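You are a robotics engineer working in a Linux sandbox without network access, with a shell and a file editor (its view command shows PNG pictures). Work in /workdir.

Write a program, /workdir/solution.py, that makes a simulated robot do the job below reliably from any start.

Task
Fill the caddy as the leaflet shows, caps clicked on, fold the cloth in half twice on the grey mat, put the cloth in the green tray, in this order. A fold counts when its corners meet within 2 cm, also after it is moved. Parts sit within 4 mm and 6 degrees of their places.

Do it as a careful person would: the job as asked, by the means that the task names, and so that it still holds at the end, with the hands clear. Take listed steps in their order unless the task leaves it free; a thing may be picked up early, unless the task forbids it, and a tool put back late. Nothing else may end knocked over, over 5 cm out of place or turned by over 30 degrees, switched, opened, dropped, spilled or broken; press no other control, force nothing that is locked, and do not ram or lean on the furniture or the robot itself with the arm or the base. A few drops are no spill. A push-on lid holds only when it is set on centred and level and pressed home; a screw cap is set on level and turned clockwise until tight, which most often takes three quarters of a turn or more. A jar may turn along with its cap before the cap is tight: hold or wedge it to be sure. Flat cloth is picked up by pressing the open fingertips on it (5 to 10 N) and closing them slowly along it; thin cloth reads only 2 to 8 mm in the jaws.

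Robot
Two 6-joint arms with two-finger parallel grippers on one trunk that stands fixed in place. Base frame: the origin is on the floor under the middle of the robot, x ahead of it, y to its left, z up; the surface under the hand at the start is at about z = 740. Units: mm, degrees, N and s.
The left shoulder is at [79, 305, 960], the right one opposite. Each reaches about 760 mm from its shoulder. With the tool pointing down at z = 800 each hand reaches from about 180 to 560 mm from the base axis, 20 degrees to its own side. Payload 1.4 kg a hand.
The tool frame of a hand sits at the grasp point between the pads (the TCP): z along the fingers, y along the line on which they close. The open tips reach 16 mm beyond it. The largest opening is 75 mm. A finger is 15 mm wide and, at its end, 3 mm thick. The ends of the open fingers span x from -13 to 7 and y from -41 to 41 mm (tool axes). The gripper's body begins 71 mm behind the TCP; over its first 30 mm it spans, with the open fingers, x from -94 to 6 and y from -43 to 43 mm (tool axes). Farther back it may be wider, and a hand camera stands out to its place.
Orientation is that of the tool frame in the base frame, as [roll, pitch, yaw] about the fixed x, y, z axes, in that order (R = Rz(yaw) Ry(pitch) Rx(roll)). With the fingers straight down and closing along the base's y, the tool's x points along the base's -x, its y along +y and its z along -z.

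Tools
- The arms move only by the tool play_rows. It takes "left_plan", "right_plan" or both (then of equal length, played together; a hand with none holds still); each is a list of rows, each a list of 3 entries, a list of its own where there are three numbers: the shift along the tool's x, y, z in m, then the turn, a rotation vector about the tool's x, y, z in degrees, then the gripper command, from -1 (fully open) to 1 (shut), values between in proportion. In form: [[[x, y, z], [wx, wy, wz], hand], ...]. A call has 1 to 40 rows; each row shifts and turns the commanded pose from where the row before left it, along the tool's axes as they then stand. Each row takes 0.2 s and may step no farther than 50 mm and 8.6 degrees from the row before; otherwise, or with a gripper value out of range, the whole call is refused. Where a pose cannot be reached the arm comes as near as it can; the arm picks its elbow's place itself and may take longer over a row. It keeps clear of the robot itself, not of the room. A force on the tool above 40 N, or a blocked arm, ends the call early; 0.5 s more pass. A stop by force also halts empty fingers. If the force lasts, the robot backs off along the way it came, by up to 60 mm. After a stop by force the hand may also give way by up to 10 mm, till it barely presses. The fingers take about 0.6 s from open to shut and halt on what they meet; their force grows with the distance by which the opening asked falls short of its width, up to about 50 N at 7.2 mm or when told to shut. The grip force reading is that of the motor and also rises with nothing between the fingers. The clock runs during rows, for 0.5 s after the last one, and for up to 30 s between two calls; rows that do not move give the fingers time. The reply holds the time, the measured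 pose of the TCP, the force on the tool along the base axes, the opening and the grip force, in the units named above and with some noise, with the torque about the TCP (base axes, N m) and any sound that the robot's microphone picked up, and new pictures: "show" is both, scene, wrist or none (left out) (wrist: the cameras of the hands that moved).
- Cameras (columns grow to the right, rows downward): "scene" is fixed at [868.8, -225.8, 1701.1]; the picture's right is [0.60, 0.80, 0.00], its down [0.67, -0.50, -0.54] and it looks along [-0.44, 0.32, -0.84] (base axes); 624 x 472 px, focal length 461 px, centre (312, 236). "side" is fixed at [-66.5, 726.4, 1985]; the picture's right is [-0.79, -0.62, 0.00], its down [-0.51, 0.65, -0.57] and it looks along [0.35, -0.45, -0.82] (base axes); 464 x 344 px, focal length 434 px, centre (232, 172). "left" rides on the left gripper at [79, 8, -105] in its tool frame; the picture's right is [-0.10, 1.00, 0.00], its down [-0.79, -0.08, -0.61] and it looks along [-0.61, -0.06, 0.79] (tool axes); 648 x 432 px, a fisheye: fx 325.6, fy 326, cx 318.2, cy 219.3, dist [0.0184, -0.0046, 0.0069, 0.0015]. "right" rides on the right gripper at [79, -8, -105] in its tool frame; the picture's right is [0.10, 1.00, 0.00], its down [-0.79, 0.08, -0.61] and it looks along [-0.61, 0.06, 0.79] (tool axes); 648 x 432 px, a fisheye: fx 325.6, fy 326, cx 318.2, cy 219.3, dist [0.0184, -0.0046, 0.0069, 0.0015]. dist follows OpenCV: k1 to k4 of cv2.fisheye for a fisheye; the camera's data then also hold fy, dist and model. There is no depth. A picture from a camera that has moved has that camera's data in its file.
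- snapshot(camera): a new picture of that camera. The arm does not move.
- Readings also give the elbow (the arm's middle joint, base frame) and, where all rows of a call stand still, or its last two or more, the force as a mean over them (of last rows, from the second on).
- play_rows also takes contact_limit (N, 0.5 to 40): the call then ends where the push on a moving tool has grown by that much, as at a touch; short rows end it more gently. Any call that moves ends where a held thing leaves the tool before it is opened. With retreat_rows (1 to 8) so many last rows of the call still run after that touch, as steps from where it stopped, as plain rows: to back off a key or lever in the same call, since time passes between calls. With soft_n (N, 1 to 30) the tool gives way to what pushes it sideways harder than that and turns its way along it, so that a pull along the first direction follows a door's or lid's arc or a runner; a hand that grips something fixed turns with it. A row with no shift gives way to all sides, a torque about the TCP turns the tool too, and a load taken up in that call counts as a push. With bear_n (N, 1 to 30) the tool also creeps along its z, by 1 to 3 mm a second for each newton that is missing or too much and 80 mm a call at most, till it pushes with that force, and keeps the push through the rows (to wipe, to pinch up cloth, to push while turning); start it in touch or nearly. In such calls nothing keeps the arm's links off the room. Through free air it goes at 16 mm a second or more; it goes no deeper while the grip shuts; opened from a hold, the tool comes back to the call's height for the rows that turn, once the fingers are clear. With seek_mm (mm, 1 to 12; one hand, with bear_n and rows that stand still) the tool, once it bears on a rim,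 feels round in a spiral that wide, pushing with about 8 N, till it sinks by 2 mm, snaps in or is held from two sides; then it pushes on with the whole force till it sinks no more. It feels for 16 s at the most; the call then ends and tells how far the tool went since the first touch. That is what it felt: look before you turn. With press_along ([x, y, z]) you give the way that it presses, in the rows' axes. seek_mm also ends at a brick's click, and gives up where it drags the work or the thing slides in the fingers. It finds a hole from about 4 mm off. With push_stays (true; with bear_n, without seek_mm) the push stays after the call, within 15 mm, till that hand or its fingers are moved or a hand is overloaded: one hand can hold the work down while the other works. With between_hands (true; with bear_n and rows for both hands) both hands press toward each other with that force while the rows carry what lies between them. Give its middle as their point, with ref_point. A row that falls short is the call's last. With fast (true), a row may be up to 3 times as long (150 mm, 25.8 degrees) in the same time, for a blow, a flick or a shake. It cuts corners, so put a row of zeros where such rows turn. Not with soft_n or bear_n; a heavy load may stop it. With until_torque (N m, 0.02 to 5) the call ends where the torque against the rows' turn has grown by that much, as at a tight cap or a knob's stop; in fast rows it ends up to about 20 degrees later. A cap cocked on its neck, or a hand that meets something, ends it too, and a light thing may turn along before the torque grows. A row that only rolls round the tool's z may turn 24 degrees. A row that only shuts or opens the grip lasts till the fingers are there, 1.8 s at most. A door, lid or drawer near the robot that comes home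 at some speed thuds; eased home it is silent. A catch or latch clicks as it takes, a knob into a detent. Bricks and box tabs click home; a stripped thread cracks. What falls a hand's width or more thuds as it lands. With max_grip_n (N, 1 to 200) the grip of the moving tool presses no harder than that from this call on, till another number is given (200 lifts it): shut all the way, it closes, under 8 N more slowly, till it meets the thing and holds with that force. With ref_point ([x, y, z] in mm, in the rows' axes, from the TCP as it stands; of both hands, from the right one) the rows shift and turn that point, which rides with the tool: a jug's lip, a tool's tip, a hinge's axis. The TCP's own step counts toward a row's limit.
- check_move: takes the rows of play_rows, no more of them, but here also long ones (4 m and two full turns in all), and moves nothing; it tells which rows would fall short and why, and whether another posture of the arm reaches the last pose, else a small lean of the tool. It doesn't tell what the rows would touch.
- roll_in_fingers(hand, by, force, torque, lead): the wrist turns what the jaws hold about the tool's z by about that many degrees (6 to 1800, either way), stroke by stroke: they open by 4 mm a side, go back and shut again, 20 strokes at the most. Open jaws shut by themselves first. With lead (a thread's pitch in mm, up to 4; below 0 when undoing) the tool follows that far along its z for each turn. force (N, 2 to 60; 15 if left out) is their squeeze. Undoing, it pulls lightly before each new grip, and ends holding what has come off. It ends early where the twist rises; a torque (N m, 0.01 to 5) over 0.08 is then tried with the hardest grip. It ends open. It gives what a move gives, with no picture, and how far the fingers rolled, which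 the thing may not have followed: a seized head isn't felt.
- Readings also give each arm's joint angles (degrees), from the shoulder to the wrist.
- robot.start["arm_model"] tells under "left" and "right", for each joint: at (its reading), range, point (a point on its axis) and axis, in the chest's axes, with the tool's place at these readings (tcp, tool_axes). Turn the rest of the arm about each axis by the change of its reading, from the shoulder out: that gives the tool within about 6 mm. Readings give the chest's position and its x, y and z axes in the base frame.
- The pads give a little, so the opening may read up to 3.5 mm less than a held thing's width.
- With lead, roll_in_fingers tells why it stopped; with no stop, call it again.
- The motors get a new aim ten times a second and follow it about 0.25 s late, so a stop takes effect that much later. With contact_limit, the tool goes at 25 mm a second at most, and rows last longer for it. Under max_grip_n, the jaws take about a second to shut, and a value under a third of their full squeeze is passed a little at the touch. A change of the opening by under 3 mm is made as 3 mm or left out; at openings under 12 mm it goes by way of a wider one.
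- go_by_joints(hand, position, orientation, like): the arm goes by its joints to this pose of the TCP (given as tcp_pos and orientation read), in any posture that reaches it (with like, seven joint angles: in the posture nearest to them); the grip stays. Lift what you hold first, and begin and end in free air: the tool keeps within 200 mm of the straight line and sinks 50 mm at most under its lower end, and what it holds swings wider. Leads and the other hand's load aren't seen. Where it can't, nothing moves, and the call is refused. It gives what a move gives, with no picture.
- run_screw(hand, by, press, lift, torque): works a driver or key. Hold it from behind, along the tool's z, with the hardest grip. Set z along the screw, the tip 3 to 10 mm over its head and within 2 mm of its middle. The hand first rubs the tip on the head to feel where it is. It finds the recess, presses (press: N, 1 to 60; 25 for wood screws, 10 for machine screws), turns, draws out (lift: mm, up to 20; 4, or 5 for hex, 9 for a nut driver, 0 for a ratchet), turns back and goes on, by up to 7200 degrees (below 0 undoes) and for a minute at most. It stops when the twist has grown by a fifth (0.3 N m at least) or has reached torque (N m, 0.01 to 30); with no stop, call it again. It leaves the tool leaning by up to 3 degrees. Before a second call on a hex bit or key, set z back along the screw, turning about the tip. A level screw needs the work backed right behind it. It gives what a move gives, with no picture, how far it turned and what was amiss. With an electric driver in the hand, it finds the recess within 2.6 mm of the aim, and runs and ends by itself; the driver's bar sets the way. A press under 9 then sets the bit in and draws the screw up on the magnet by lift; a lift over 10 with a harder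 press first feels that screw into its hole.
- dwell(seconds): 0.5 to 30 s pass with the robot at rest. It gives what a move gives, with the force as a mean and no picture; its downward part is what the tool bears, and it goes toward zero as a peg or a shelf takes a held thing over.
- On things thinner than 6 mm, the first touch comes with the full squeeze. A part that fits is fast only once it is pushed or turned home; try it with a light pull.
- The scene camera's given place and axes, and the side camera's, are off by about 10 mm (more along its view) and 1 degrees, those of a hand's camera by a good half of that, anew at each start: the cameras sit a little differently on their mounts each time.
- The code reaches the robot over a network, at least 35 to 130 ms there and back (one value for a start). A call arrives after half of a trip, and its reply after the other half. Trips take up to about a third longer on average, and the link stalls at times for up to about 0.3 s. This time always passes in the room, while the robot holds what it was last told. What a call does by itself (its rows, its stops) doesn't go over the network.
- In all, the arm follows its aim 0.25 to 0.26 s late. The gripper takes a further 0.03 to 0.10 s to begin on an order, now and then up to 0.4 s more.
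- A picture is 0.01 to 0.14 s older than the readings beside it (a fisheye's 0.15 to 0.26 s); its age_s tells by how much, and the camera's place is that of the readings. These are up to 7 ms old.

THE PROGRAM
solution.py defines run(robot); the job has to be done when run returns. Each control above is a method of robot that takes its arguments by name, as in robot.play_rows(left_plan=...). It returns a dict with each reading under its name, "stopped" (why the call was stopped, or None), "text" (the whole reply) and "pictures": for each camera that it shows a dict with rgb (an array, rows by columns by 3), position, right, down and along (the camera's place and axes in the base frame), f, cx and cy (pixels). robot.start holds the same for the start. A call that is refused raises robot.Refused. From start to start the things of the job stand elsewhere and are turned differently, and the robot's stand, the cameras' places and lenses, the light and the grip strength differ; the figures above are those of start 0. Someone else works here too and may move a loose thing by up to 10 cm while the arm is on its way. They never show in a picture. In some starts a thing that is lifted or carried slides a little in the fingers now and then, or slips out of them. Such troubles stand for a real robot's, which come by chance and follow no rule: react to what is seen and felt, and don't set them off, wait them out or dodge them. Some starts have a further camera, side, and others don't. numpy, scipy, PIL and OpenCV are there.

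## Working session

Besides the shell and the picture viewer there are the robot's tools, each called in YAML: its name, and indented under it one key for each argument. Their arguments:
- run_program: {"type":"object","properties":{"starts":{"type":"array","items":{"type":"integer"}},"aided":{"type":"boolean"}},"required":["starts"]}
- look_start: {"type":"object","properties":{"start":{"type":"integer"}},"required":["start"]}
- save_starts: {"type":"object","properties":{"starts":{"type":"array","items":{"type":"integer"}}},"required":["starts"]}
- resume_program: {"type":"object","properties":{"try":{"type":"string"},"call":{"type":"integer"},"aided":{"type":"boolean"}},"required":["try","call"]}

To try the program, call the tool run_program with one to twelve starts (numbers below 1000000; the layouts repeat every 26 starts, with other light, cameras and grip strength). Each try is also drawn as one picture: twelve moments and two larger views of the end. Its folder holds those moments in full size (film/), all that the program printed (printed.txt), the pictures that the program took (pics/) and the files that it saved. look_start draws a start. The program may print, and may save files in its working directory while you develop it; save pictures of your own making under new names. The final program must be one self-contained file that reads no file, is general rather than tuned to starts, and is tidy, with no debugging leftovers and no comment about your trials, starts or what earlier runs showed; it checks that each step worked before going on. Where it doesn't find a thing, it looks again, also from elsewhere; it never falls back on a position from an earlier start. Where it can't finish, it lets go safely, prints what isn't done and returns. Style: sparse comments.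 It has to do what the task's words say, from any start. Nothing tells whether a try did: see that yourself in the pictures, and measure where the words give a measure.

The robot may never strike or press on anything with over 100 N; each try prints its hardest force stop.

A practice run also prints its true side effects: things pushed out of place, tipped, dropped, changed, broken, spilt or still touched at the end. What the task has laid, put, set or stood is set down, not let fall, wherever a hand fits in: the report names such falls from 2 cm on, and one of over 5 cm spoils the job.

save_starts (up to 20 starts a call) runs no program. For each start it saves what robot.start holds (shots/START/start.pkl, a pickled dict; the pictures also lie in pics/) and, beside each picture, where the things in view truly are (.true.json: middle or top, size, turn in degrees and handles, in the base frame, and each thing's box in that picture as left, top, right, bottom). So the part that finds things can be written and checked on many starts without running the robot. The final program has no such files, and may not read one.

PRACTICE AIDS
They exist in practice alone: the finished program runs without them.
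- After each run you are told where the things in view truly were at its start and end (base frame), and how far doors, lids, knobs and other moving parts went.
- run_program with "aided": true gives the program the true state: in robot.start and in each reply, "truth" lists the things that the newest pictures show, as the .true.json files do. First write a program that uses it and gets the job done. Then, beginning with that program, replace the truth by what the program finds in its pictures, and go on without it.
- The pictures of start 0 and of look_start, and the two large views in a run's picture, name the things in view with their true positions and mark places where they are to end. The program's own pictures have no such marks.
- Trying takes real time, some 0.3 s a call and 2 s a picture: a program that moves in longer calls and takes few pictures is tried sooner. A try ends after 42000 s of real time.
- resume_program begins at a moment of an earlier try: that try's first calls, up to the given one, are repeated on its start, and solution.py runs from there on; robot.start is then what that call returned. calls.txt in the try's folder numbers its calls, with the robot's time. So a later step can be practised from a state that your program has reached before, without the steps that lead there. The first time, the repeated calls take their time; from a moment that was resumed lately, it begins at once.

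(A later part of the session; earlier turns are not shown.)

```bash
cd /workdir
sed -i 's/^from scipy import ndimage$/from scipy import ndimage, sparse/' src/a_kin.py
cat > src/d_view.py <<'E'
class Lens:
    """A hand's fisheye camera."""

    def __init__(self, picture):
        self.K = np.array([picture['f'], picture['fy'], picture['cx'], picture['cy']], float)
        self.dist = np.r_[np.array(picture['dist'], float)[::-1], 1.]
        self.size = picture['rgb'].shape[:2]
        self.cast = np.ones(3, np.float32)

    def pixels(self, X):
        r = np.maximum(np.hypot(X[..., 0], X[..., 1]), 1e-9)
        angle = np.minimum(np.arctan2(r, X[..., 2]), 1.6)
        return self.K[2:] + self.K[:2] * X[..., :2] * (angle * np.polyval(self.dist, angle ** 2) / r)[..., None]

    def rays(self, uv):
        xy = (uv - self.K[2:]) / self.K[:2]
        angle = bent = np.maximum(norm(xy), 1e-9)
        for _ in range(6):
            angle = bent / np.polyval(self.dist, angle ** 2)
        return np.concatenate([xy * (np.sin(angle) / bent)[..., None], np.cos(angle)[..., None]], -1)


def sample(image, uv):
    flat_ = uv.reshape(-1, 2).astype(np.float32)
    padded = np.r_[flat_, np.zeros((-len(flat_) % 512 + 512, 2), np.float32)].reshape(-1, 512, 2)
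    values = cv2.remap(image, padded, None, cv2.INTER_LINEAR)
    return values.reshape((-1,) + image.shape[2:])[:len(flat_)].reshape(uv.shape[:-1] + image.shape[2:])


class View:
    """A picture from a hand's camera, with the arm's state when it was taken."""

    def __init__(self, arm, rgb):
        self.arm, self.lens, self.rgb = arm, arm.lens, rgb
        self.q, self.opening = arm.q.copy(), arm.opening
        self.update()

    def update(self, slip=0.):
        self.tool = self.arm.tool(self.q + slip)
        self.pose = self.tool * self.arm.mount
        for name in ('colour', 'dullness'):
            self.__dict__.pop(name, None)

    def pixels(self, points):
        return self.lens.pixels((points - self.pose.p) @ self.pose.R)

    def ground(self, uv, z):
        ray = self.lens.rays(np.asarray(uv, float)) @ self.pose.R.T
        return self.pose.p + ray * ((z - self.pose.p[2]) / np.minimum(ray[..., 2:], -1e-3))

    @cached_property
    def clear(self):
        """The pixels that the hand leaves free."""
        covered = np.zeros(self.lens.size, np.uint8)
        body = np.concatenate([along([[x, -60, -68], [x, 60, -68]], 10) for x in (10, -94)])
        for part in [finger_points(self.opening, sign, 4) for sign in (-1, 1)] + [body]:
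            uv = self.lens.pixels(self.arm.mount.inv().carry(part))
            cv2.fillConvexPoly(covered, cv2.convexHull(np.round(uv).astype(np.int32)), 1)
        v, u = np.indices(covered.shape)
        covered[(np.hypot(u - self.lens.K[2], v - self.lens.K[3]) > 350) | (v > 395)] = 1
        return 1 - cv2.dilate(covered, np.ones((9, 9), np.uint8), borderValue=1)

    def sees(self, points):
        return sample(self.clear, self.pixels(points)) > 0

    def white(self):
        """The colour of the brightest part of the table in view."""
        grid = np.stack(np.meshgrid(np.arange(0, self.lens.size[1], 4), np.arange(0, self.lens.size[0], 4)), -1)
        spots = self.ground(grid, TABLE)
        values = self.rgb[::4, ::4][(self.clear[::4, ::4] > 0) & (norm(spots - self.pose.p) < 900)].astype(np.float32)
        if len(values) < 100:
            return 180 * self.lens.cast
        level = (values / self.lens.cast).min(1)
        return np.median(values[level >= np.percentile(level, 85)], 0)

    @cached_property
    def colour(self):
        """The picture scaled so that the table is about 1, 1, 1."""
        level = np.clip((self.white() / self.lens.cast).max(), 110, 255)
        return (self.rgb / (self.lens.cast * level)).astype(np.float32)

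    @cached_property
    def dullness(self):
        """Low on all that is dark or coloured."""
        return cv2.GaussianBlur(self.colour, (0, 0), .6).min(2)
E
cat > src/e_calib.py <<'E'
def match_features(views):
    """Points seen in three or more views: for each sighting its view, pixel, point and blur."""
    sift = cv2.SIFT_create(1500, contrastThreshold=.015, enable_precise_upscale=True)
    spots, sizes, looks = [], [], []
    for view in views:
        keys, look = sift.detectAndCompute(cv2.cvtColor(view.rgb, cv2.COLOR_RGB2GRAY), cv2.erode(view.clear, np.ones((9, 9))))
        spots.append(np.array([k.pt for k in keys]))
        sizes.append([k.size for k in keys])
        looks.append(np.sqrt(look / look.sum(1, keepdims=True)))
    rays = [view.lens.rays(uv) for view, uv in zip(views, spots)]
    first = np.cumsum([0] + [len(uv) for uv in spots])
    links = []
    for i, j in combinations(range(len(views)), 2):
        normals = unit(np.cross(views[i].pose.p - views[j].pose.p, rays[i] @ views[i].pose.R.T))
        likeness = (looks[i] @ looks[j].T) * (np.abs(normals @ views[j].pose.R @ rays[j].T) < .1)
        a, b = np.arange(len(likeness)), likeness.argmax(1)
        best, mutual = likeness[a, b], likeness.argmax(0)[b] == a
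        likeness[a, b] = 0
        good = mutual & (1 - best < .55 * (1 - likeness.max(1)))
        a, b = a[good], b[good]
        if len(a) >= 15:
            _, agree = cv2.findEssentialMat(rays[i][a, :2] / rays[i][a, 2:], rays[j][b, :2] / rays[j][b, 2:], np.eye(3), cv2.RANSAC, .99, .003)
            if agree is not None and agree.sum() >= 12:
                links.append(np.c_[a + first[i], b + first[j]][agree.ravel() > 0])
    if not links:
        raise Stuck('the pictures have nothing in common')
    links = np.concatenate(links)
    _, point = sparse.csgraph.connected_components(sparse.coo_matrix((np.ones(len(links)), links.T), shape=(first[-1],) * 2), False)
    keep = np.bincount(point)[point] >= 3
    shot = np.repeat(np.arange(len(views)), np.diff(first))
    return shot[keep], np.concatenate(spots)[keep], np.unique(point[keep], return_inverse=True)[1], .25 + .04 * np.concatenate(sizes)[keep]


def block_rows(blocks, columns, width):
    n, height, k = blocks.shape
    rows = np.repeat(np.arange(n * height), k)
    return sparse.csr_matrix((blocks.ravel(), (rows, np.repeat(columns, height, 0).ravel())), shape=(n * height, width))


def calibrate(arm, views):
    """Finds joint offsets, camera mount and lens by bundle adjustment; returns the points that it rests on."""
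    shot, uv, point, blur = match_features(views)
    n, lens = len(views), arm.lens
    angles, given = np.array([view.q for view in views]), lens.K.copy()
    spread = np.r_[.01, [1.5] * 5, [5.] * 3, [.5] * 3, [1.] * 4, [.05] * (6 * n)]

    def cameras(x):
        arm.offsets, lens.K = x[:6].copy(), given + x[12:16]
        arm.mount = Pose(MOUNT[arm.side][0] + x[6:9], turn(x[9:12]) @ MOUNT[arm.side][1])
        return arm.tool(angles + x[16:].reshape(n, 6)) * arm.mount

    x = np.zeros(len(spread))
    eyes = cameras(x)[shot]
    ray = (eyes.R @ lens.rays(uv)[..., None])[..., 0]
    across = np.eye(3) - ray[:, :, None] * ray[:, None, :]
    gather = sparse.csr_matrix((np.ones(len(point)), (point, np.arange(len(point)))))
    total = lambda values: (gather @ values.reshape(len(point), -1)).reshape((-1,) + values.shape[1:])
    points = np.linalg.solve(total(across) + 1e-6 * np.eye(3), total(across @ eyes.p[..., None]))[..., 0]
    for leeway in (40, 20, 10, 6, 4, 3, 2, 2, 2, 2):
        moved = [cameras(x + 1e-4 * step) for step in np.eye(len(x))]
        now = cameras(x)
        motion = np.array([np.c_[m.p - now.p, np.radians(turn_of(m.R @ now.inv().R))].ravel() for m in moved]).T / 1e-4
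        motion = np.r_[motion, np.eye(len(x))[12:16]]
        eyes = now[shot]
        reach = points[point] - eyes.p
        local = (reach[:, None] @ eyes.R)[:, 0]
        seen = lens.pixels(local)
        miss = norm(seen - uv)
        weight = (1 / (1 + (miss / (leeway * blur)) ** 2) / blur)[:, None, None]
        by_point = weight * np.stack([(lens.pixels(local + 1e-3 * e) - seen) / 1e-3 for e in np.eye(3)], -1) @ eyes.inv().R
        by_lens = weight * np.concatenate([((seen - lens.K[2:]) / lens.K[:2])[:, None] * np.eye(2), np.ones((len(uv), 1, 1)) * np.eye(2)], -1)
        A = block_rows(np.concatenate([-by_point, np.cross(by_point, reach[:, None]), by_lens], -1),
                       np.c_[6 * shot[:, None] + np.arange(6), np.tile(6 * n + np.arange(4), (len(uv), 1))], 6 * n + 4)
        B = block_rows(by_point, 3 * point[:, None] + np.arange(3), points.size)
        error = ((seen - uv) * weight[:, 0]).ravel()
        loose = np.linalg.inv(total(np.swapaxes(by_point, 1, 2) @ by_point) + 1e-4 * np.eye(3))
        V, W = sparse.bsr_matrix((loose, np.arange(len(points)), np.arange(len(points) + 1))), A.T @ B
        H = motion.T @ (A.T @ A - W @ V @ W.T).toarray() @ motion + np.diag(spread ** -2)
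        step = -np.linalg.solve(H, motion.T @ (A.T @ error - W @ (V @ (B.T @ error))) + x / spread ** 2)
        x += step
        points -= (V @ (B.T @ error + W.T @ (motion @ step))).reshape(-1, 3)
    cameras(x)
    for view, slip in zip(views, x[16:].reshape(n, 6)):
        view.q += slip
        view.update()
        del view.clear
    if np.median(miss) > 1 or np.bincount(shot[miss < 1], minlength=n).mean() < 30:
        raise Stuck('the pictures do not fit together')
    return points[(np.trace(loose, axis1=1, axis2=2) < 4) & (total(1. * (miss < 1)) >= 3)]
E
python3 - <<'E'
s=open('/workdir/src/a_kin.py').read()
s=s.replace("import cv2\n","from functools import cached_property\nfrom itertools import combinations\n\nimport cv2\n",1)
open('/workdir/src/a_kin.py','w').write(s)
s=open('/workdir/src/c_arm.py').read()
s=s.replace("        self.base = Pose()\n","        self.base = Pose()\n        self.lens = Lens(reply['pictures'][side])\n")
open('/workdir/src/c_arm.py','w').write(s)
E
cat > off.py <<'E'
from lib import *
import pickle,glob,sys,time
from mont import mont
import camlib
np.set_printoptions(precision=2,suppress=True,linewidth=170)
def load(f):
    f=open(f,'rb');L=[]
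    while True:
        try:L.append(pickle.load(f))
        except EOFError:return L
def start_of(d):
    st=load(d+'/log.pkl')[0][3]
    for p in st['pictures'].values(): p['rgb']=cv2.imdecode(p['png'],1)
    return st
def survey(d,side,sel=slice(None)):
    arm=Arm(side,start_of(d));V=[]
    for s,q,o,rgb in pickle.load(open(d+'/survey.pkl','rb'))[0]:
        if s==side: arm.q,arm.opening=q,o;V.append(View(arm,rgb))
    return arm,V[sel]
E
cat > t1.py <<'E'
from off import *
for d in sorted(glob.glob('runs/007_*')):
  for side in ('left','right'):
    arm,V=survey(d,side);K=arm.lens.K.copy();t=time.time()
    P=calibrate(arm,V)
    print(d[-7:],side,len(P),arm.offsets,arm.mount.p-MOUNT[side][0],turn_of(arm.mount.R@MOUNT[side][1].T),arm.lens.K-K,round(time.time()-t))
    pickle.dump((arm,V,P),open(f'tmp/cal_{d.split("start")[1]}_{side}.pkl','wb'))
ims=[]
for side in('left','right'):
    arm,V,P=pickle.load(open(f'tmp/cal_1_{side}.pkl','rb'))
    v=V[3];im=v.rgb[...,::-1].copy();im[cv2.morphologyEx(v.clear,cv2.MORPH_GRADIENT,np.ones((2,2)))>0]=(0,255,0)
    for u in v.pixels(P): cv2.circle(im,tuple(u.astype(int)),1,(0,0,255))
    ims.append(im)
mont(ims,2,'tmp/a.png',1.2)
E
python3 build.py; python3 t1.py
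```

```text
_start0 left 407 [-0.    0.59  0.1   0.6  -1.89  1.76] [-1.77  1.69  4.27] [0.81 0.01 0.16] [ 0.17  0.03 -0.97  0.34] 5
_start0 right 279 [ 0.   -0.73  1.34 -5.72  1.96  3.84] [-1.54  1.38  7.05] [ 0.4  -0.32  0.4 ] [ 1.14  0.67  0.66 -0.79] 3
_start1 left 217 [ 0.    1.2  -0.9   1.6  -0.43  4.26] [  5.67  -1.82 -10.97] [ 0.32 -0.3   0.52] [ 0.4   0.05 -0.23  0.03] 3
_start1 right 152 [-0.    0.71 -0.36  0.28 -1.09  2.99] [-2.01 -2.04  2.14] [-0.11 -0.18  0.38] [-0.09 -0.43  0.56 -0.2 ] 3
start12 left 430 [ 0.    0.46 -0.04 -1.65 -1.    0.68] [0.79 1.4  5.25] [ 0.38 -0.37  0.05] [-0.18 -0.42 -0.2   0.75] 4
start12 right 132 [ 0.    0.38  0.47  0.71 -1.2  -2.87] [-4.96  0.47  1.12] [ 0.38  0.59 -0.32] [ 0.17  0.   -0.46 -0.66] 2
start16 left 471 [-0.    0.38 -0.33 -0.49 -0.42 -3.88] [ 2.78 -2.08  0.3 ] [ 0.58 -0.19 -0.38] [ 0.48  0.27 -0.41 -0.51] 3
start16 right 255 [-0.    0.28 -0.96  3.19 -3.88 -0.51] [-2.67 -1.95 -3.96] [-0.02 -0.22 -0.01] [ 0.05  0.01 -0.22 -0.22] 3
```

View /workdir/tmp/a.png

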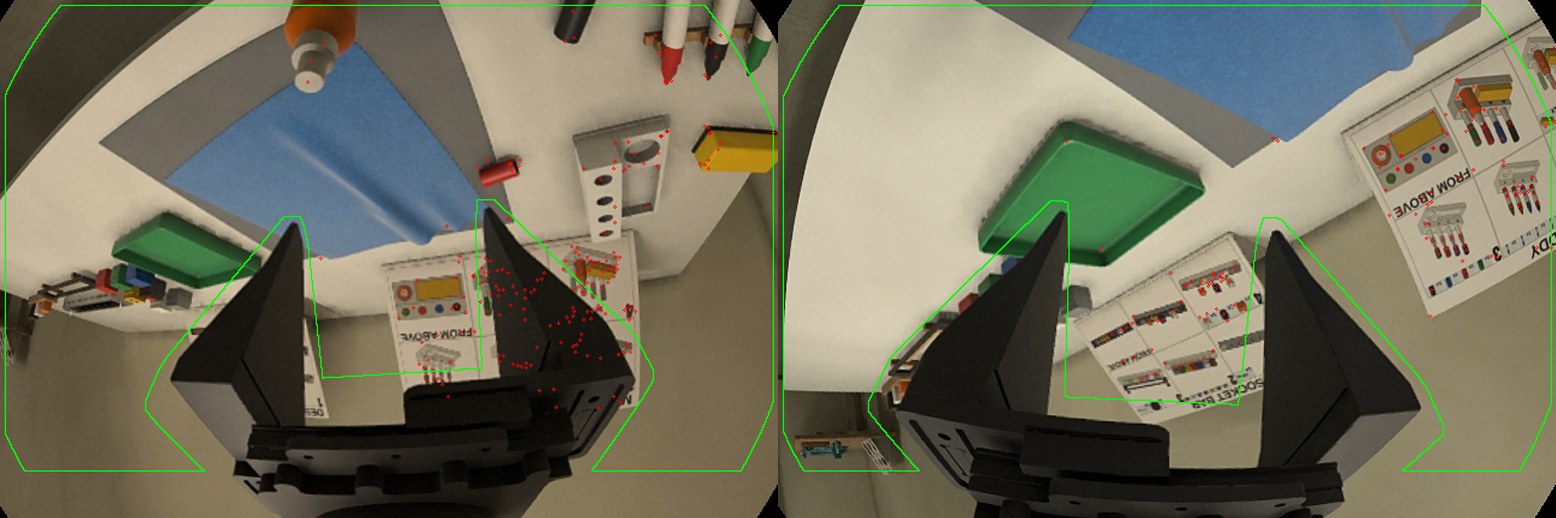

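```bash
cd /workdir; cat >> src/d_view.py <<'E'

    def edges(self, outline, reach):
        """Looks for each point of an outline (point, tangent, way to the brighter side) across the edge."""
        points = outline[:, 0]
        uv = self.pixels(points)
        tangent = unit(self.pixels(points + .1 * outline[:, 1]) - uv)
        normal = tangent[:, ::-1] * [1, -1]
        normal *= np.sign(np.sum(normal * (self.pixels(points + .1 * outline[:, 2]) - uv), 1))[:, None]
        steps = np.arange(-reach - 1.5, reach + 1.6, .5)
        lines = uv[:, None] + steps[:, None] * normal[:, None]
        profile = sum(sample(self.dullness, lines + k * tangent[:, None]) for k in (-1, 0, 1)) / 3
        free = sample(self.clear, lines)
        slope = (profile[:, 4:] - profile[:, :-4]) * free[:, 4:] * free[:, :-4]
        rows = np.arange(len(uv))
        peaks = (slope[:, 1:-1] >= slope[:, 2:]) & (slope[:, 1:-1] > slope[:, :-2])
        best = 1 + (peaks * slope[:, 1:-1] / (1 + (steps[3:-3] / reach) ** 2)).argmax(1)
        before, top, after = (slope[rows, best + k] for k in (-1, 0, 1))
        offset = steps[best + 2] + .5 * np.clip((after - before) / np.maximum(4 * top - 2 * before - 2 * after, 1e-6), -.5, .5)
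        return uv + offset[:, None] * normal, normal, top * peaks[rows, best - 1] / (profile[rows, best + 4] + .3)


def rim(corners, step, bright=1.):
    """Outline of a level, anticlockwise polygon; brighter outside, or inside."""
    corners = np.asarray(corners, float)
    parts = []
    for a, b in zip(corners, np.roll(corners, -1, 0)):
        n = max(int(norm(b - a) / step), 1)
        points = a + (b - a) * ((np.arange(n) + .5) / n)[:, None]
        parts.append(np.stack(np.broadcast_arrays(points, unit(b - a), bright * np.cross(unit(b - a), UP)), 1))
    return np.concatenate(parts)


def rectangle(x0, x1, y0, y1, z):
    return np.array([[x0, y0, z], [x1, y0, z], [x1, y1, z], [x0, y1, z]], float)


def circle(x, y, z, radius, n=24):
    return [x, y, z] + radius * rot(2, np.arange(n) * 360 / n)[..., 0]


def placed(outline, pose):
    return outline @ pose.R.T + np.array([pose.p, [0, 0, 0], [0, 0, 0]])


class Map:
    """A grid over the table, for pictures as from straight above."""

    def __init__(self, x0, x1, y0, y1, step):
        self.step, self.corner = step, np.array([x0, y0], float)
        self.xy = np.stack(np.meshgrid(np.arange(x0, x1, step), np.arange(y0, y1, step), indexing='ij'), -1).astype(float)

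    def spots(self, z):
        return np.dstack([self.xy, np.full(self.xy.shape[:2], z)])

    def layers(self, views, z):
        """Each view's colours at that height; NaN where it sees nothing."""
        layers = []
        for view in views:
            uv = view.pixels(self.spots(z))
            layers.append(np.where(sample(view.clear, uv)[..., None] > 0, sample(view.colour, uv), np.nan))
        return np.array(layers)

    def search(self, terms, yaws):
        """Best place and yaw of a pattern: terms pair an evidence map with a weight function of x and y."""
        best = np.full(self.xy.shape[:2], -np.inf, np.float32), np.zeros(self.xy.shape[:2])
        for yaw in yaws:
            score = 0
            for evidence, radius, weight in terms:
                ticks = np.arange(-int(radius / self.step), int(radius / self.step) + 1) * self.step
                x, y = np.moveaxis(np.stack(np.meshgrid(ticks, ticks, indexing='ij'), -1) @ rot(2, yaw)[:2, :2], -1, 0)
                score = score + cv2.filter2D(np.float32(evidence), -1, np.float32(weight(x, y)), borderType=cv2.BORDER_CONSTANT)
            best[1][score > best[0]] = yaw
            np.maximum(best[0], score, out=best[0])
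        return best

    def peaks(self, scores, yaws, count, apart):
        scores, found = scores.copy(), []
        for _ in range(count):
            i = np.unravel_index(scores.argmax(), scores.shape)
            found.append((float(scores[i]), *self.xy[i], yaws[i]))
            scores[norm(self.xy - self.xy[i]) < apart] = -np.inf
        return found


def share(region):
    return region / max(region.sum(), 1)


def consensus(values, quantile=.5, least=1):
    """A quantile over the views that see each spot; 0 where too few do."""
    count = np.sum(~np.isnan(values), 0)
    index = np.maximum(count - 1, 0) * quantile
    ordered = np.sort(values, 0)
    middle = sum(np.take_along_axis(ordered, f(index).astype(int)[None], 0)[0] for f in (np.floor, np.ceil)) / 2
    return np.where(count >= least, middle, 0)
E
python3 - <<'E'
s=open('/workdir/src/e_calib.py').read()
s=s[:s.index('def calibrate(')]+'''def find_mat(views):
    grid = Map(120, 950, -650, 500, 5)
    colour = grid.layers(views, MAT)
    white = consensus(np.clip((colour.min(-1) - .65) * 5, -1, 1), least=2)
    size = lambda x, y: np.maximum(np.abs(x), np.abs(y))
    pattern = lambda x, y: share(np.abs(size(x, y) - MAT_HALF - 12) < 10) - share(np.abs(size(x, y) - MAT_HALF + 12) < 10) - share(size(x, y) < MAT_HALF)
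    score, x, y, yaw = grid.peaks(*grid.search([(white, 300, pattern)], np.arange(-45, 45, 1.5)), 1, 1)[0]
    if score < 1.5:
        raise Stuck('the grey mat was not found')
    return flat(x, y, MAT, yaw)


class Calibration:
    """Bundle adjustment of an arm's joint offsets, camera and stand, from features and the edges of the mat."""

    def __init__(self, arm, views):
        self.arm, self.views, self.given = arm, views, arm.lens.K.copy()
        self.shot, self.uv, self.point, self.blur = match_features(views)
        self.angles = np.array([view.q for view in views])
        self.spread = np.r_[.01, [2.] * 5, [5.] * 3, [.5] * 3, [.5] * 4, [30.] * 3, [3.] * 3, [.05] * self.angles.size]
        self.x = np.zeros(len(self.spread))
        self.stand = Pose()
        self.gather = sparse.csr_matrix((np.ones(len(self.point)), (self.point, np.arange(len(self.point)))))
        eyes = self.cameras(self.x)[self.shot]
        ray = (eyes.R @ arm.lens.rays(self.uv)[..., None])[..., 0]
        across = np.eye(3) - ray[:, :, None] * ray[:, None, :]
        self.points = np.linalg.solve(self.total(across) + 1e-6 * np.eye(3), self.total(across @ eyes.p[..., None]))[..., 0]

    def total(self, values):
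        return (self.gather @ values.reshape(len(self.point), -1)).reshape((-1,) + values.shape[1:])

    def cameras(self, x):
        arm, foot = self.arm, SHOULDER[self.arm.side]
        arm.offsets, arm.lens.K = x[:6].copy(), self.given + x[12:16]
        arm.mount = Pose(MOUNT[arm.side][0] + x[6:9], turn(x[9:12]) @ MOUNT[arm.side][1])
        arm.base = self.stand * Pose(foot + x[16:19], turn(x[19:22])) * Pose(-foot)
        return arm.tool(self.angles + x[22:].reshape(-1, 6)) * arm.mount

    def slopes(self, eyes, shot, points):
        """Pixels of points, their slopes by the point and by the cameras, and the columns of the latter."""
        lens, eyes = self.arm.lens, eyes[shot]
        reach = points - eyes.p
        local = (reach[:, None] @ eyes.R)[:, 0]
        seen = lens.pixels(local)
        by_point = np.stack([(lens.pixels(local + 1e-3 * e) - seen) / 1e-3 for e in np.eye(3)], -1) @ eyes.inv().R
        by_lens = [((seen - lens.K[2:]) / lens.K[:2])[:, None] * np.eye(2), np.ones((len(seen), 1, 1)) * np.eye(2)]
        columns = np.c_[6 * shot[:, None] + np.arange(6), np.tile(self.angles.size + np.arange(4), (len(seen), 1))]
        return seen, by_point, np.concatenate([-by_point, np.cross(by_point, reach[:, None])] + by_lens, -1), columns

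    def mat_terms(self, eyes, mat, reach):
        found = []
        for shot, view in enumerate(self.views):
            outline = placed(rim(rectangle(-MAT_HALF, MAT_HALF, -MAT_HALF, MAT_HALF, 0), 8), mat)
            outline[np.sum((view.pose.p - outline[:, 0]) * outline[:, 2], 1) > 0, 0, 2] = TABLE
            uv, normal, strength = view.edges(outline, reach)
            inner, outer = (sample(view.colour, uv + k * normal) for k in (-3.5, 3.5))
            good = (strength > .05) & (np.ptp(inner, axis=1) < .25 * inner.max(1)) & (outer.min(1) > .55) & (inner.min(1) > .2)
            found.append((np.full(good.sum(), shot), outline[good, 0], uv[good], normal[good]))
        shot, points, uv, normal = map(np.concatenate, zip(*found))
        seen, _, by_eye, columns = self.slopes(eyes, shot, points)
        miss = np.sum((seen - uv) * normal, 1)
        weight = 1 / (1 + (miss / (.4 * reach)) ** 2) / .7
        self.mat_miss = miss
        return block_rows(weight[:, None, None] * (normal[:, None] @ by_eye), columns, self.angles.size + 4), weight * miss

    def step(self, leeway, mat=None, reach=2):
        moved = [self.cameras(self.x + 1e-4 * e) for e in np.eye(len(self.x))]
        eyes = self.cameras(self.x)
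        motion = np.array([np.c_[m.p - eyes.p, np.radians(turn_of(m.R @ eyes.inv().R))].ravel() for m in moved]).T / 1e-4
        motion = np.r_[motion, np.eye(len(self.x))[12:16]]
        seen, by_point, by_eye, columns = self.slopes(eyes, self.shot, self.points[self.point])
        self.miss = norm(seen - self.uv)
        weight = (1 / (1 + (self.miss / (leeway * self.blur)) ** 2) / self.blur)[:, None, None]
        A = block_rows(weight * by_eye, columns, len(motion))
        B = block_rows(weight * by_point, 3 * self.point[:, None] + np.arange(3), self.points.size)
        error = ((seen - self.uv) * weight[:, 0]).ravel()
        self.loose = np.linalg.inv(self.total(weight ** 2 * np.swapaxes(by_point, 1, 2) @ by_point) + 1e-4 * np.eye(3))
        V, W = sparse.bsr_matrix((self.loose, np.arange(len(self.points)), np.arange(len(self.points) + 1))), A.T @ B
        H, pull = A.T @ A - W @ V @ W.T, A.T @ error - W @ (V @ (B.T @ error))
        if mat:
            C, miss = self.mat_terms(eyes, mat, reach)
            H, pull = H + C.T @ C, pull + C.T @ miss
        self.H = motion.T @ H.toarray() @ motion + np.diag(self.spread ** -2)
        change = -np.linalg.solve(self.H, motion.T @ pull + self.x / self.spread ** 2)
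        self.x += change
        self.points -= (V @ (B.T @ error + W.T @ (motion @ change))).reshape(-1, 3)
        self.cameras(self.x)
        for view, q in zip(self.views, self.angles + self.x[22:].reshape(-1, 6)):
            view.q = q
            view.update()

    def solve(self, mat=None):
        """Calibrates the arm. The mat, where another arm has found it, ties both to one frame."""
        whites = np.array([view.white() for view in self.views])
        self.arm.lens.cast = np.median(whites / whites.mean(1, keepdims=True), 0).astype(np.float32)
        for leeway in (40, 20, 10, 6, 4, 3):
            self.step(leeway)
        own = find_mat(self.views)
        mat = mat or own
        self.stand = mat * flat(0, 0, 0, 90 * round(bearing((mat.inv() * own).R[:, 0]) / 90)) * own.inv()
        self.points = self.stand.carry(self.points)
        self.step(3)
        for reach in (14, 10, 6, 4, 3, 2, 2):
            self.step(max(reach, 2), mat, reach)
        if np.median(self.miss) > 1 or np.sum(np.abs(self.mat_miss) < 1) < 20 * len(self.views):
            raise Stuck('the pictures do not fit together')
        return mat

    def landmarks(self):
        return self.points[(np.trace(self.loose, axis1=1, axis2=2) < 4) & (self.total(1. * (self.miss < 1)) >= 3)]
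'''
open('/workdir/src/e_calib.py','w').write(s)
s=open('/workdir/src/b_shapes.py').read()
s=s.replace("MAT = 742.\n","MAT, MAT_HALF = 742., 190.\n")
open('/workdir/src/b_shapes.py','w').write(s)
s=open('/workdir/src/d_view.py').read()
s=s.replace("""    def update(self, slip=0.):
        self.tool = self.arm.tool(self.q + slip)
        self.pose = self.tool * self.arm.mount
        for name in ('colour', 'dullness'):
            self.__dict__.pop(name, None)
""","""    def update(self):
        self.tool = self.arm.tool(self.q)
        self.pose = self.tool * self.arm.mount
""")
open('/workdir/src/d_view.py','w').write(s)
E
cat > t1.py <<'E'
from off import *
def tips(V):
    G=np.percentile([v.rgb.mean(2) for v in V],85,axis=0).astype(np.float32);out=[]
    v=V[0]
    for sg in(-1,1):
        u=v.lens.pixels(v.arm.mount.inv().carry(np.array([[7,sg*39,16.]])))[0]
        x0,y0=int(u[0])-20,int(u[1])-20;W=cv2.resize(G[y0:y0+40,x0:x0+40],None,fx=8,fy=8,interpolation=cv2.INTER_CUBIC)
        m=W<(np.percentile(W,2)+np.percentile(W,60))/2;ys,xs=np.nonzero(m);t=ys<ys.min()+24
        out+=[(xs[t].mean()+.5)/8-.5+x0-u[0],(ys.min())/8-.5+y0-u[1]]
    return np.array(out)
def report(tag,arm,V,c,mat,K):
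    C=np.linalg.inv(c.H)
    print(tag,len(c.landmarks()),'off',arm.offsets[1:],'m',c.x[6:12].round(1),'K',c.x[12:16].round(1),'\n      sd',np.sqrt(np.diag(C))[1:12].round(1),'base',(arm.base.carry(SHOULDER[arm.side][None])[0]-SHOULDER[arm.side]).round(1),turn_of(arm.base.R),'mat',np.median(np.abs(c.mat_miss)).round(2),np.median(c.mat_miss).round(2),len(c.mat_miss),'tips',tips(V).round(1))
if __name__=='__main__':
  for s in (0,12):
    L=pickle.load(open(f'runs/004_start{s}/log.pkl','rb'));arm=Arm('left',L[0]);V=[];last=None
    for r in L:
        if 'left' not in r['pictures']: continue
        q=inverse('left',*pose_of(r,'left'));arm.lead[0]=0 if last is None else np.sign(q[0]-last[0]);last=q;arm.read(r);V.append(View(arm,r['pictures']['left']['rgb']))
    V=V[1:46];K=arm.lens.K.copy();c=Calibration(arm,V);mat=c.solve();report('big%d'%s,arm,V,c,mat,K)
  for d in sorted(glob.glob('runs/007_*')):
    mat=None
    for side in ('left','right'):
        arm,V=survey(d,side);K=arm.lens.K.copy();t=time.time()
        c=Calibration(arm,V);mat=c.solve(mat);report(d[-7:]+side,arm,V,c,mat,K)
        pickle.dump((arm,V,c.landmarks(),mat),open(f'tmp/cal_{d.split("start")[1]}_{side}.pkl','wb'))
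E
python3 build.py; time python3 t1.py
```

```text
big0 794 off [ 0.64 -0.1   0.78 -1.89  1.7 ] m [-1.9  2.4  4.5  0.6  0.   0.1] K [-0.2 -0.7  0.4  0.1] 
      sd [0.  0.1 0.1 0.  0.5 0.2 1.  0.1 0.  0.  0.5] base [-15.7  55.3  -1.1] [ 0.15 -1.41  0.64] mat 0.08 0.01 4214 tips [2.5 3.5 3.9 4.4]Traceback (most recent call last):
  File "/workdir/t1.py", line 20, in <module>
    V=V[1:46];K=arm.lens.K.copy();c=Calibration(arm,V);mat=c.solve();report('big%d'%s,arm,V,c,mat,K)
                                                           ~~~~~~~^^
  File "/workdir/lib.py", line 636, in solve
    own = find_mat(self.views)
  File "/workdir/lib.py", line 547, in find_mat
    raise Stuck('the grey mat was not found')
lib.Stuck: the grey mat was not found

real	0m31.533s
user	0m50.764s
sys	0m0.963s
```

```bash
cd /workdir; cat > t2.py <<'E'
from off import *
ims=[]
for d in sorted(glob.glob('runs/007_*')):
  for side in ('left','right'):
    arm,V=survey(d,side);c=Calibration(arm,V)
    whites = np.array([view.white() for view in V]);arm.lens.cast = np.median(whites / whites.mean(1, keepdims=True), 0).astype(np.float32)
    for l in (40,20,10,6,4,3): c.step(l)
    g=Map(120, 950, -650, 750, 3);col=consensus(g.layers(V,MAT),least=2)
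    ims.append(np.clip(col[::-1,::-1,::-1]*220,0,255).astype(np.uint8))
mont(ims,4,'tmp/a.png',1)
E
python3 t2.py
```

```text
(no output)
```

View /workdir/tmp/a.png

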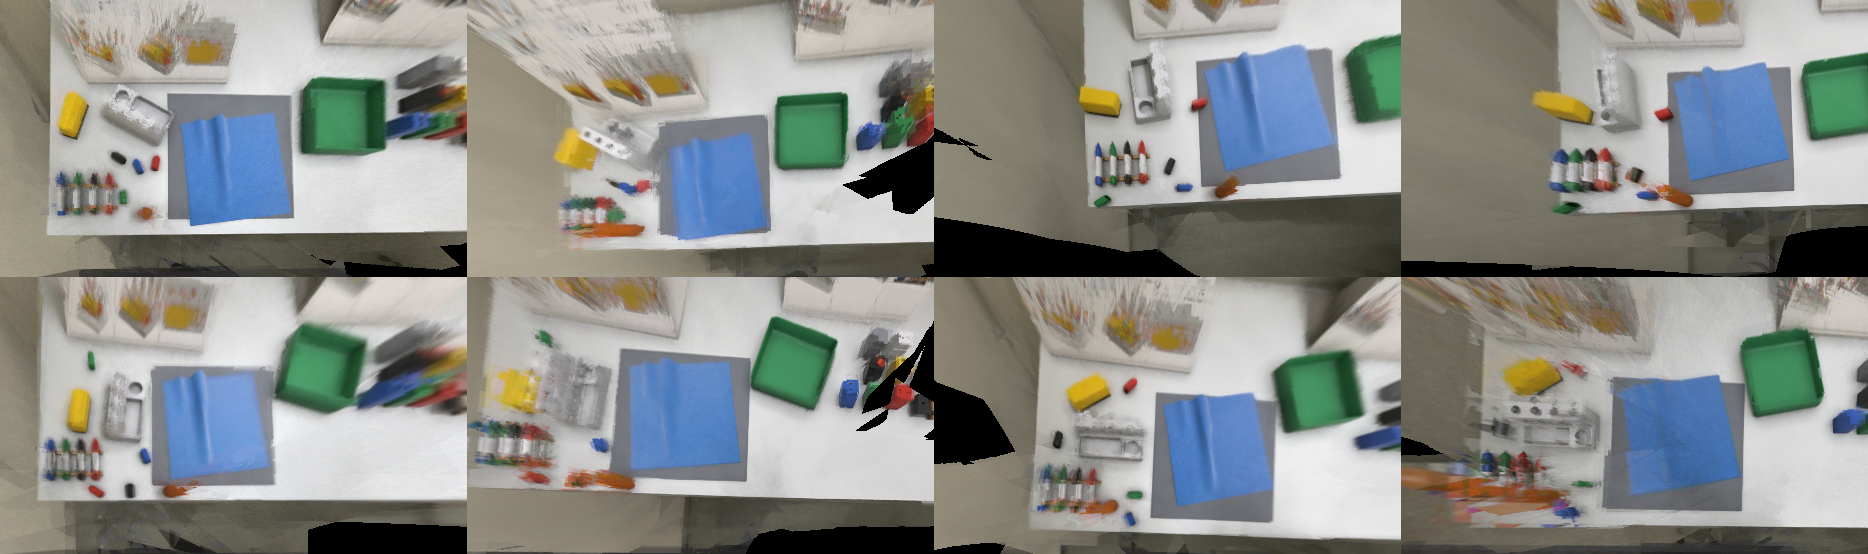

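```bash
cd /workdir; python3 - <<'E'
s=open('/workdir/src/e_calib.py').read()
a,b=s.index('def find_mat('),s.index('class Calibration')
s=s[:a]+'''def find_mat(views):
    grid = Map(120, 950, -650, 500, 6)
    size = lambda x, y: np.maximum(np.abs(x), np.abs(y)) - MAT_HALF
    pattern = lambda x, y: share(np.abs(size(x, y) - 9) < 9) - share(np.abs(size(x, y) + 9) < 9) - share(size(x, y) < 0)
    found = []
    for z in MAT + np.arange(-36, 37, 9):
        white = consensus(np.clip((grid.layers(views, z).min(-1) - .72) * 8, -1, 1), least=2)
        found.append((*grid.peaks(*grid.search([(white, 300, pattern)], np.arange(-45, 45, 1.5)), 1, 1)[0], z))
    score, x, y, yaw, z = max(found)
    if score < 1.5:
        raise Stuck('the grey mat was not found')
    return flat(x, y, z, yaw)


'''+s[b:]
s=s.replace("mat = mat or own\n","mat = mat or Pose([*own.p[:2], MAT], own.R)\n")
open('/workdir/src/e_calib.py','w').write(s)
E
python3 build.py; export OMP_NUM_THREADS=1; time python3 t1.py
```

```text
big0 794 off [ 0.64 -0.1   0.78 -1.89  1.7 ] m [-1.9  2.4  4.5  0.6  0.   0.1] K [-0.2 -0.7  0.4  0.1] 
      sd [0.  0.1 0.1 0.  0.5 0.2 1.  0.1 0.  0.  0.5] base [-12.7  55.3  -1.1] [ 0.15 -1.41  0.64] mat 0.09 0.01 4213 tips [2.5 3.5 3.9 4.4]
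big12 679 off [ 0.6  -0.35 -1.48 -1.    0.67] m [ 1.3  1.6  4.6  0.3 -0.4  0. ] K [-0.3 -0.7  0.2  0.1] 
      sd [0.  0.1 0.1 0.  0.5 0.2 1.  0.1 0.  0.  0.5] base [-43.3  41.5  -0.2] [ 0.07 -1.28  0.28] mat 0.09 0.02 4549 tips [2.8 4.4 4.2 5.2]
_start0left 413 off [ 0.53  0.08  0.63 -1.88  1.85] m [-1.4  1.5  3.9  0.8  0.   0.1] K [-0.2 -0.4 -0.7  0.2] 
      sd [0.1 0.1 0.1 0.  0.5 0.2 1.  0.4 0.  0.  0.5] base [-6.1 -4.1 -0.2] [ 0.1  -1.26  2.2 ] mat 0.09 0.01 1595 tips [0.6 3.2 2.7 4.3]
_start0right 269 off [-0.14  1.22 -6.18  1.89  3.91] m [ 0.5  0.8  4.   0.4 -0.3  0.2] K [ 0.3 -0.3  0.3 -0.7] 
      sd [0.1 0.1 0.1 0.  0.5 0.2 1.  0.4 0.  0.  0.5] base [-13.1  -8.3   7.7] [ 0.08 -0.49  0.84] mat 0.15 0.03 1946 tips [1.3 2.3 2.3 3.1]
_start1left 216 off [ 1.   -0.77  1.7  -0.49  4.43] m [  5.8  -2.4 -11.7   0.3  -0.3   0.3] K [-0.3 -0.6 -0.3  0. ] 
      sd [0.1 0.1 0.1 0.1 0.5 0.3 1.1 0.5 0.1 0.1 0.5] base [-24.7  -2.8  -0.9] [-0.16 -1.2   2.99] mat 0.08 0.01 1947 tips [0.8 1.5 2.3 2.7]
_start1right 152 off [ 0.69 -0.31  0.24 -1.11  3.14] m [-2.  -3.3  2.2 -0.  -0.1  0.3] K [-0.1 -0.5 -0.3 -0.5] 
      sd [0.1 0.1 0.1 0.  0.5 0.3 1.  0.4 0.  0.  0.5] base [ 1.7 -3.8 -1.8] [ 0.21 -1.46  3.23] mat 0.08 0.01 1848 tips [1.3 3.6 1.7 5.3]
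start12left 435 off [ 0.51  0.06 -1.82 -0.98  0.76] m [ 1.7  0.9  4.3  0.4 -0.3  0. ] K [-0.6 -0.8 -0.5  0.1] 
      sd [0.1 0.1 0.1 0.  0.5 0.2 1.  0.4 0.  0.  0.5] base [-24.1   5.6   0.8] [ 0.01 -1.31  0.31] mat 0.1 0.02 1735 tips [0.9 3.9 2.8 4.4]
start12right 133 off [ 0.32  0.32  0.89 -1.23 -3.05] m [-4.9  0.2  0.2  0.4  0.6 -0.2] K [ 0.1 -0.1 -0.6 -0.6] 
      sd [0.1 0.1 0.1 0.  0.5 0.2 1.  0.5 0.  0.  0.5] base [-11.2   8.3  -2.3] [-0.04 -1.44  0.27] mat 0.08 -0.0 2309 tips [-1.   3.4  1.   3.1]
start16left 465 off [ 0.49 -0.21 -0.71 -0.41 -4.08] m [ 3.  -1.8  0.4  0.6 -0.2 -0.2] K [-0.2 -0.5 -0.3 -0.2] 
      sd [0.1 0.1 0.1 0.  0.5 0.2 1.1 0.3 0.  0.  0.5] base [-6.4 30.1 -1.7] [-0.08 -1.32 -2.92] mat 0.09 0.02 1562 tips [-0.6  5.   1.8  4. ]
start16right 253 off [ 0.21 -1.02  3.3  -3.89 -0.49] m [-2.5 -2.1 -4.   0.  -0.2  0. ] K [ 0.3  0.2 -0.4 -0.2] 
      sd [0.1 0.1 0.1 0.  0.5 0.2 1.  0.4 0.  0.  0.5] base [-24.5  30.   -5.2] [-0.1  -0.7  -1.85] mat 0.08 -0.0 1593 tips [-0.9  2.2  0.9  2.3]
real	1m31.969s
user	1m33.845s
sys	0m2.151s
```

```bash
cd /workdir; cat >> off.py <<'E'
def cal(s,side='left'): return pickle.load(open(f'tmp/cal_{s}_{side}.pkl','rb'))
def to_world(mat,T):
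    m=T['grey mat']['top'];return mat*flat(m[0],m[1],MAT).inv()
E
cat > t3.py <<'E'
from off import *
ims=[]
for s in (0,1,12,16):
    arm,V,P,mat=cal(s);T=camlib.truth(s);W=to_world(mat,T);o=[]
    for n,dz in [(c+' marker cap',3) for c in('black','blue','red','green')]+[('board eraser',16),('board spray bottle',-15),('cloth',0),('tray',0)]:
        t=T[n];p=W.carry(np.array([t.get('centre') or t['top']])+[0,0,dz])
        c=np.array([sample(v.colour,v.pixels(p))[0] for v in V if v.sees(p)[0]]);h=cv2.cvtColor(c[None],cv2.COLOR_RGB2HSV)[0]
        h[:,0]=wrap(h[:,0]-90)+90
        o.append('%s h%d-%d s%.2f-%.2f v%.2f-%.2f'%((n[:5] if n[:5]!='board' else n[6:11],)+tuple(np.percentile(h,[15,85],axis=0).T.ravel())))
    print(s,arm.lens.cast,' | '.join(o))
    c=W.carry(np.array([T['marker caddy']['centre']]))[0]
    g=Map(mat.p[0]-290,mat.p[0]+270,mat.p[1]+100,mat.p[1]+580,1.25)
    for z in(750,786):
        ims.append(np.clip(consensus(g.layers(V,z),least=2)[::-1,::-1,::-1]*220,0,255).astype(np.uint8))
mont(ims,4,'tmp/a.png',1)
E
python3 t3.py
```

```text
0 [1.05 1.04 0.92] black h-28-110 s0.02-0.10 v0.20-0.28 | blue  h221-223 s0.59-0.70 v0.72-0.83 | red m h0-3 s0.54-0.71 v0.87-0.96 | green h133-137 s0.36-0.50 v0.58-0.68 | erase h46-47 s0.86-0.87 v1.00-1.06 | spray h23-26 s0.77-0.87 v0.65-0.82 | cloth h214-216 s0.53-0.62 v0.92-0.99 | tray h140-141 s0.53-0.55 v0.65-0.71
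1 [1.11 1.02 0.87] black h-72-262 s0.01-0.05 v0.30-0.45 | blue  h222-225 s0.47-0.63 v0.76-0.88 | red m h0-2 s0.52-0.61 v0.86-0.94 | green h132-134 s0.57-0.60 v0.46-0.48 | erase h46-47 s0.86-0.88 v0.93-0.96 | spray h22-25 s0.76-0.91 v0.38-0.54 | cloth h215-216 s0.46-0.53 v0.93-0.96 | tray h139-140 s0.52-0.54 v0.69-0.71
12 [1.05 1.02 0.93] black h161-261 s0.02-0.05 v0.27-0.41 | blue  h221-224 s0.57-0.66 v0.69-0.82 | red m h1-3 s0.51-0.74 v0.74-0.90 | green h133-136 s0.50-0.57 v0.55-0.62 | erase h46-47 s0.79-0.84 v0.92-1.07 | spray h22-25 s0.75-0.89 v0.54-0.66 | cloth h214-216 s0.43-0.56 v0.91-1.02 | tray h140-141 s0.50-0.52 v0.70-0.75
16 [1.06 1.02 0.92] black h-50-172 s0.03-0.03 v0.20-0.23 | blue  h223-225 s0.51-0.56 v0.69-0.86 | red m h0-2 s0.56-0.72 v0.84-0.94 | green h134-136 s0.35-0.57 v0.52-0.70 | erase h46-46 s0.87-0.89 v0.95-1.03 | spray h24-26 s0.61-0.87 v0.71-0.81 | cloth h215-217 s0.50-0.62 v0.85-0.93 | tray h140-141 s0.53-0.54 v0.66-0.69
```

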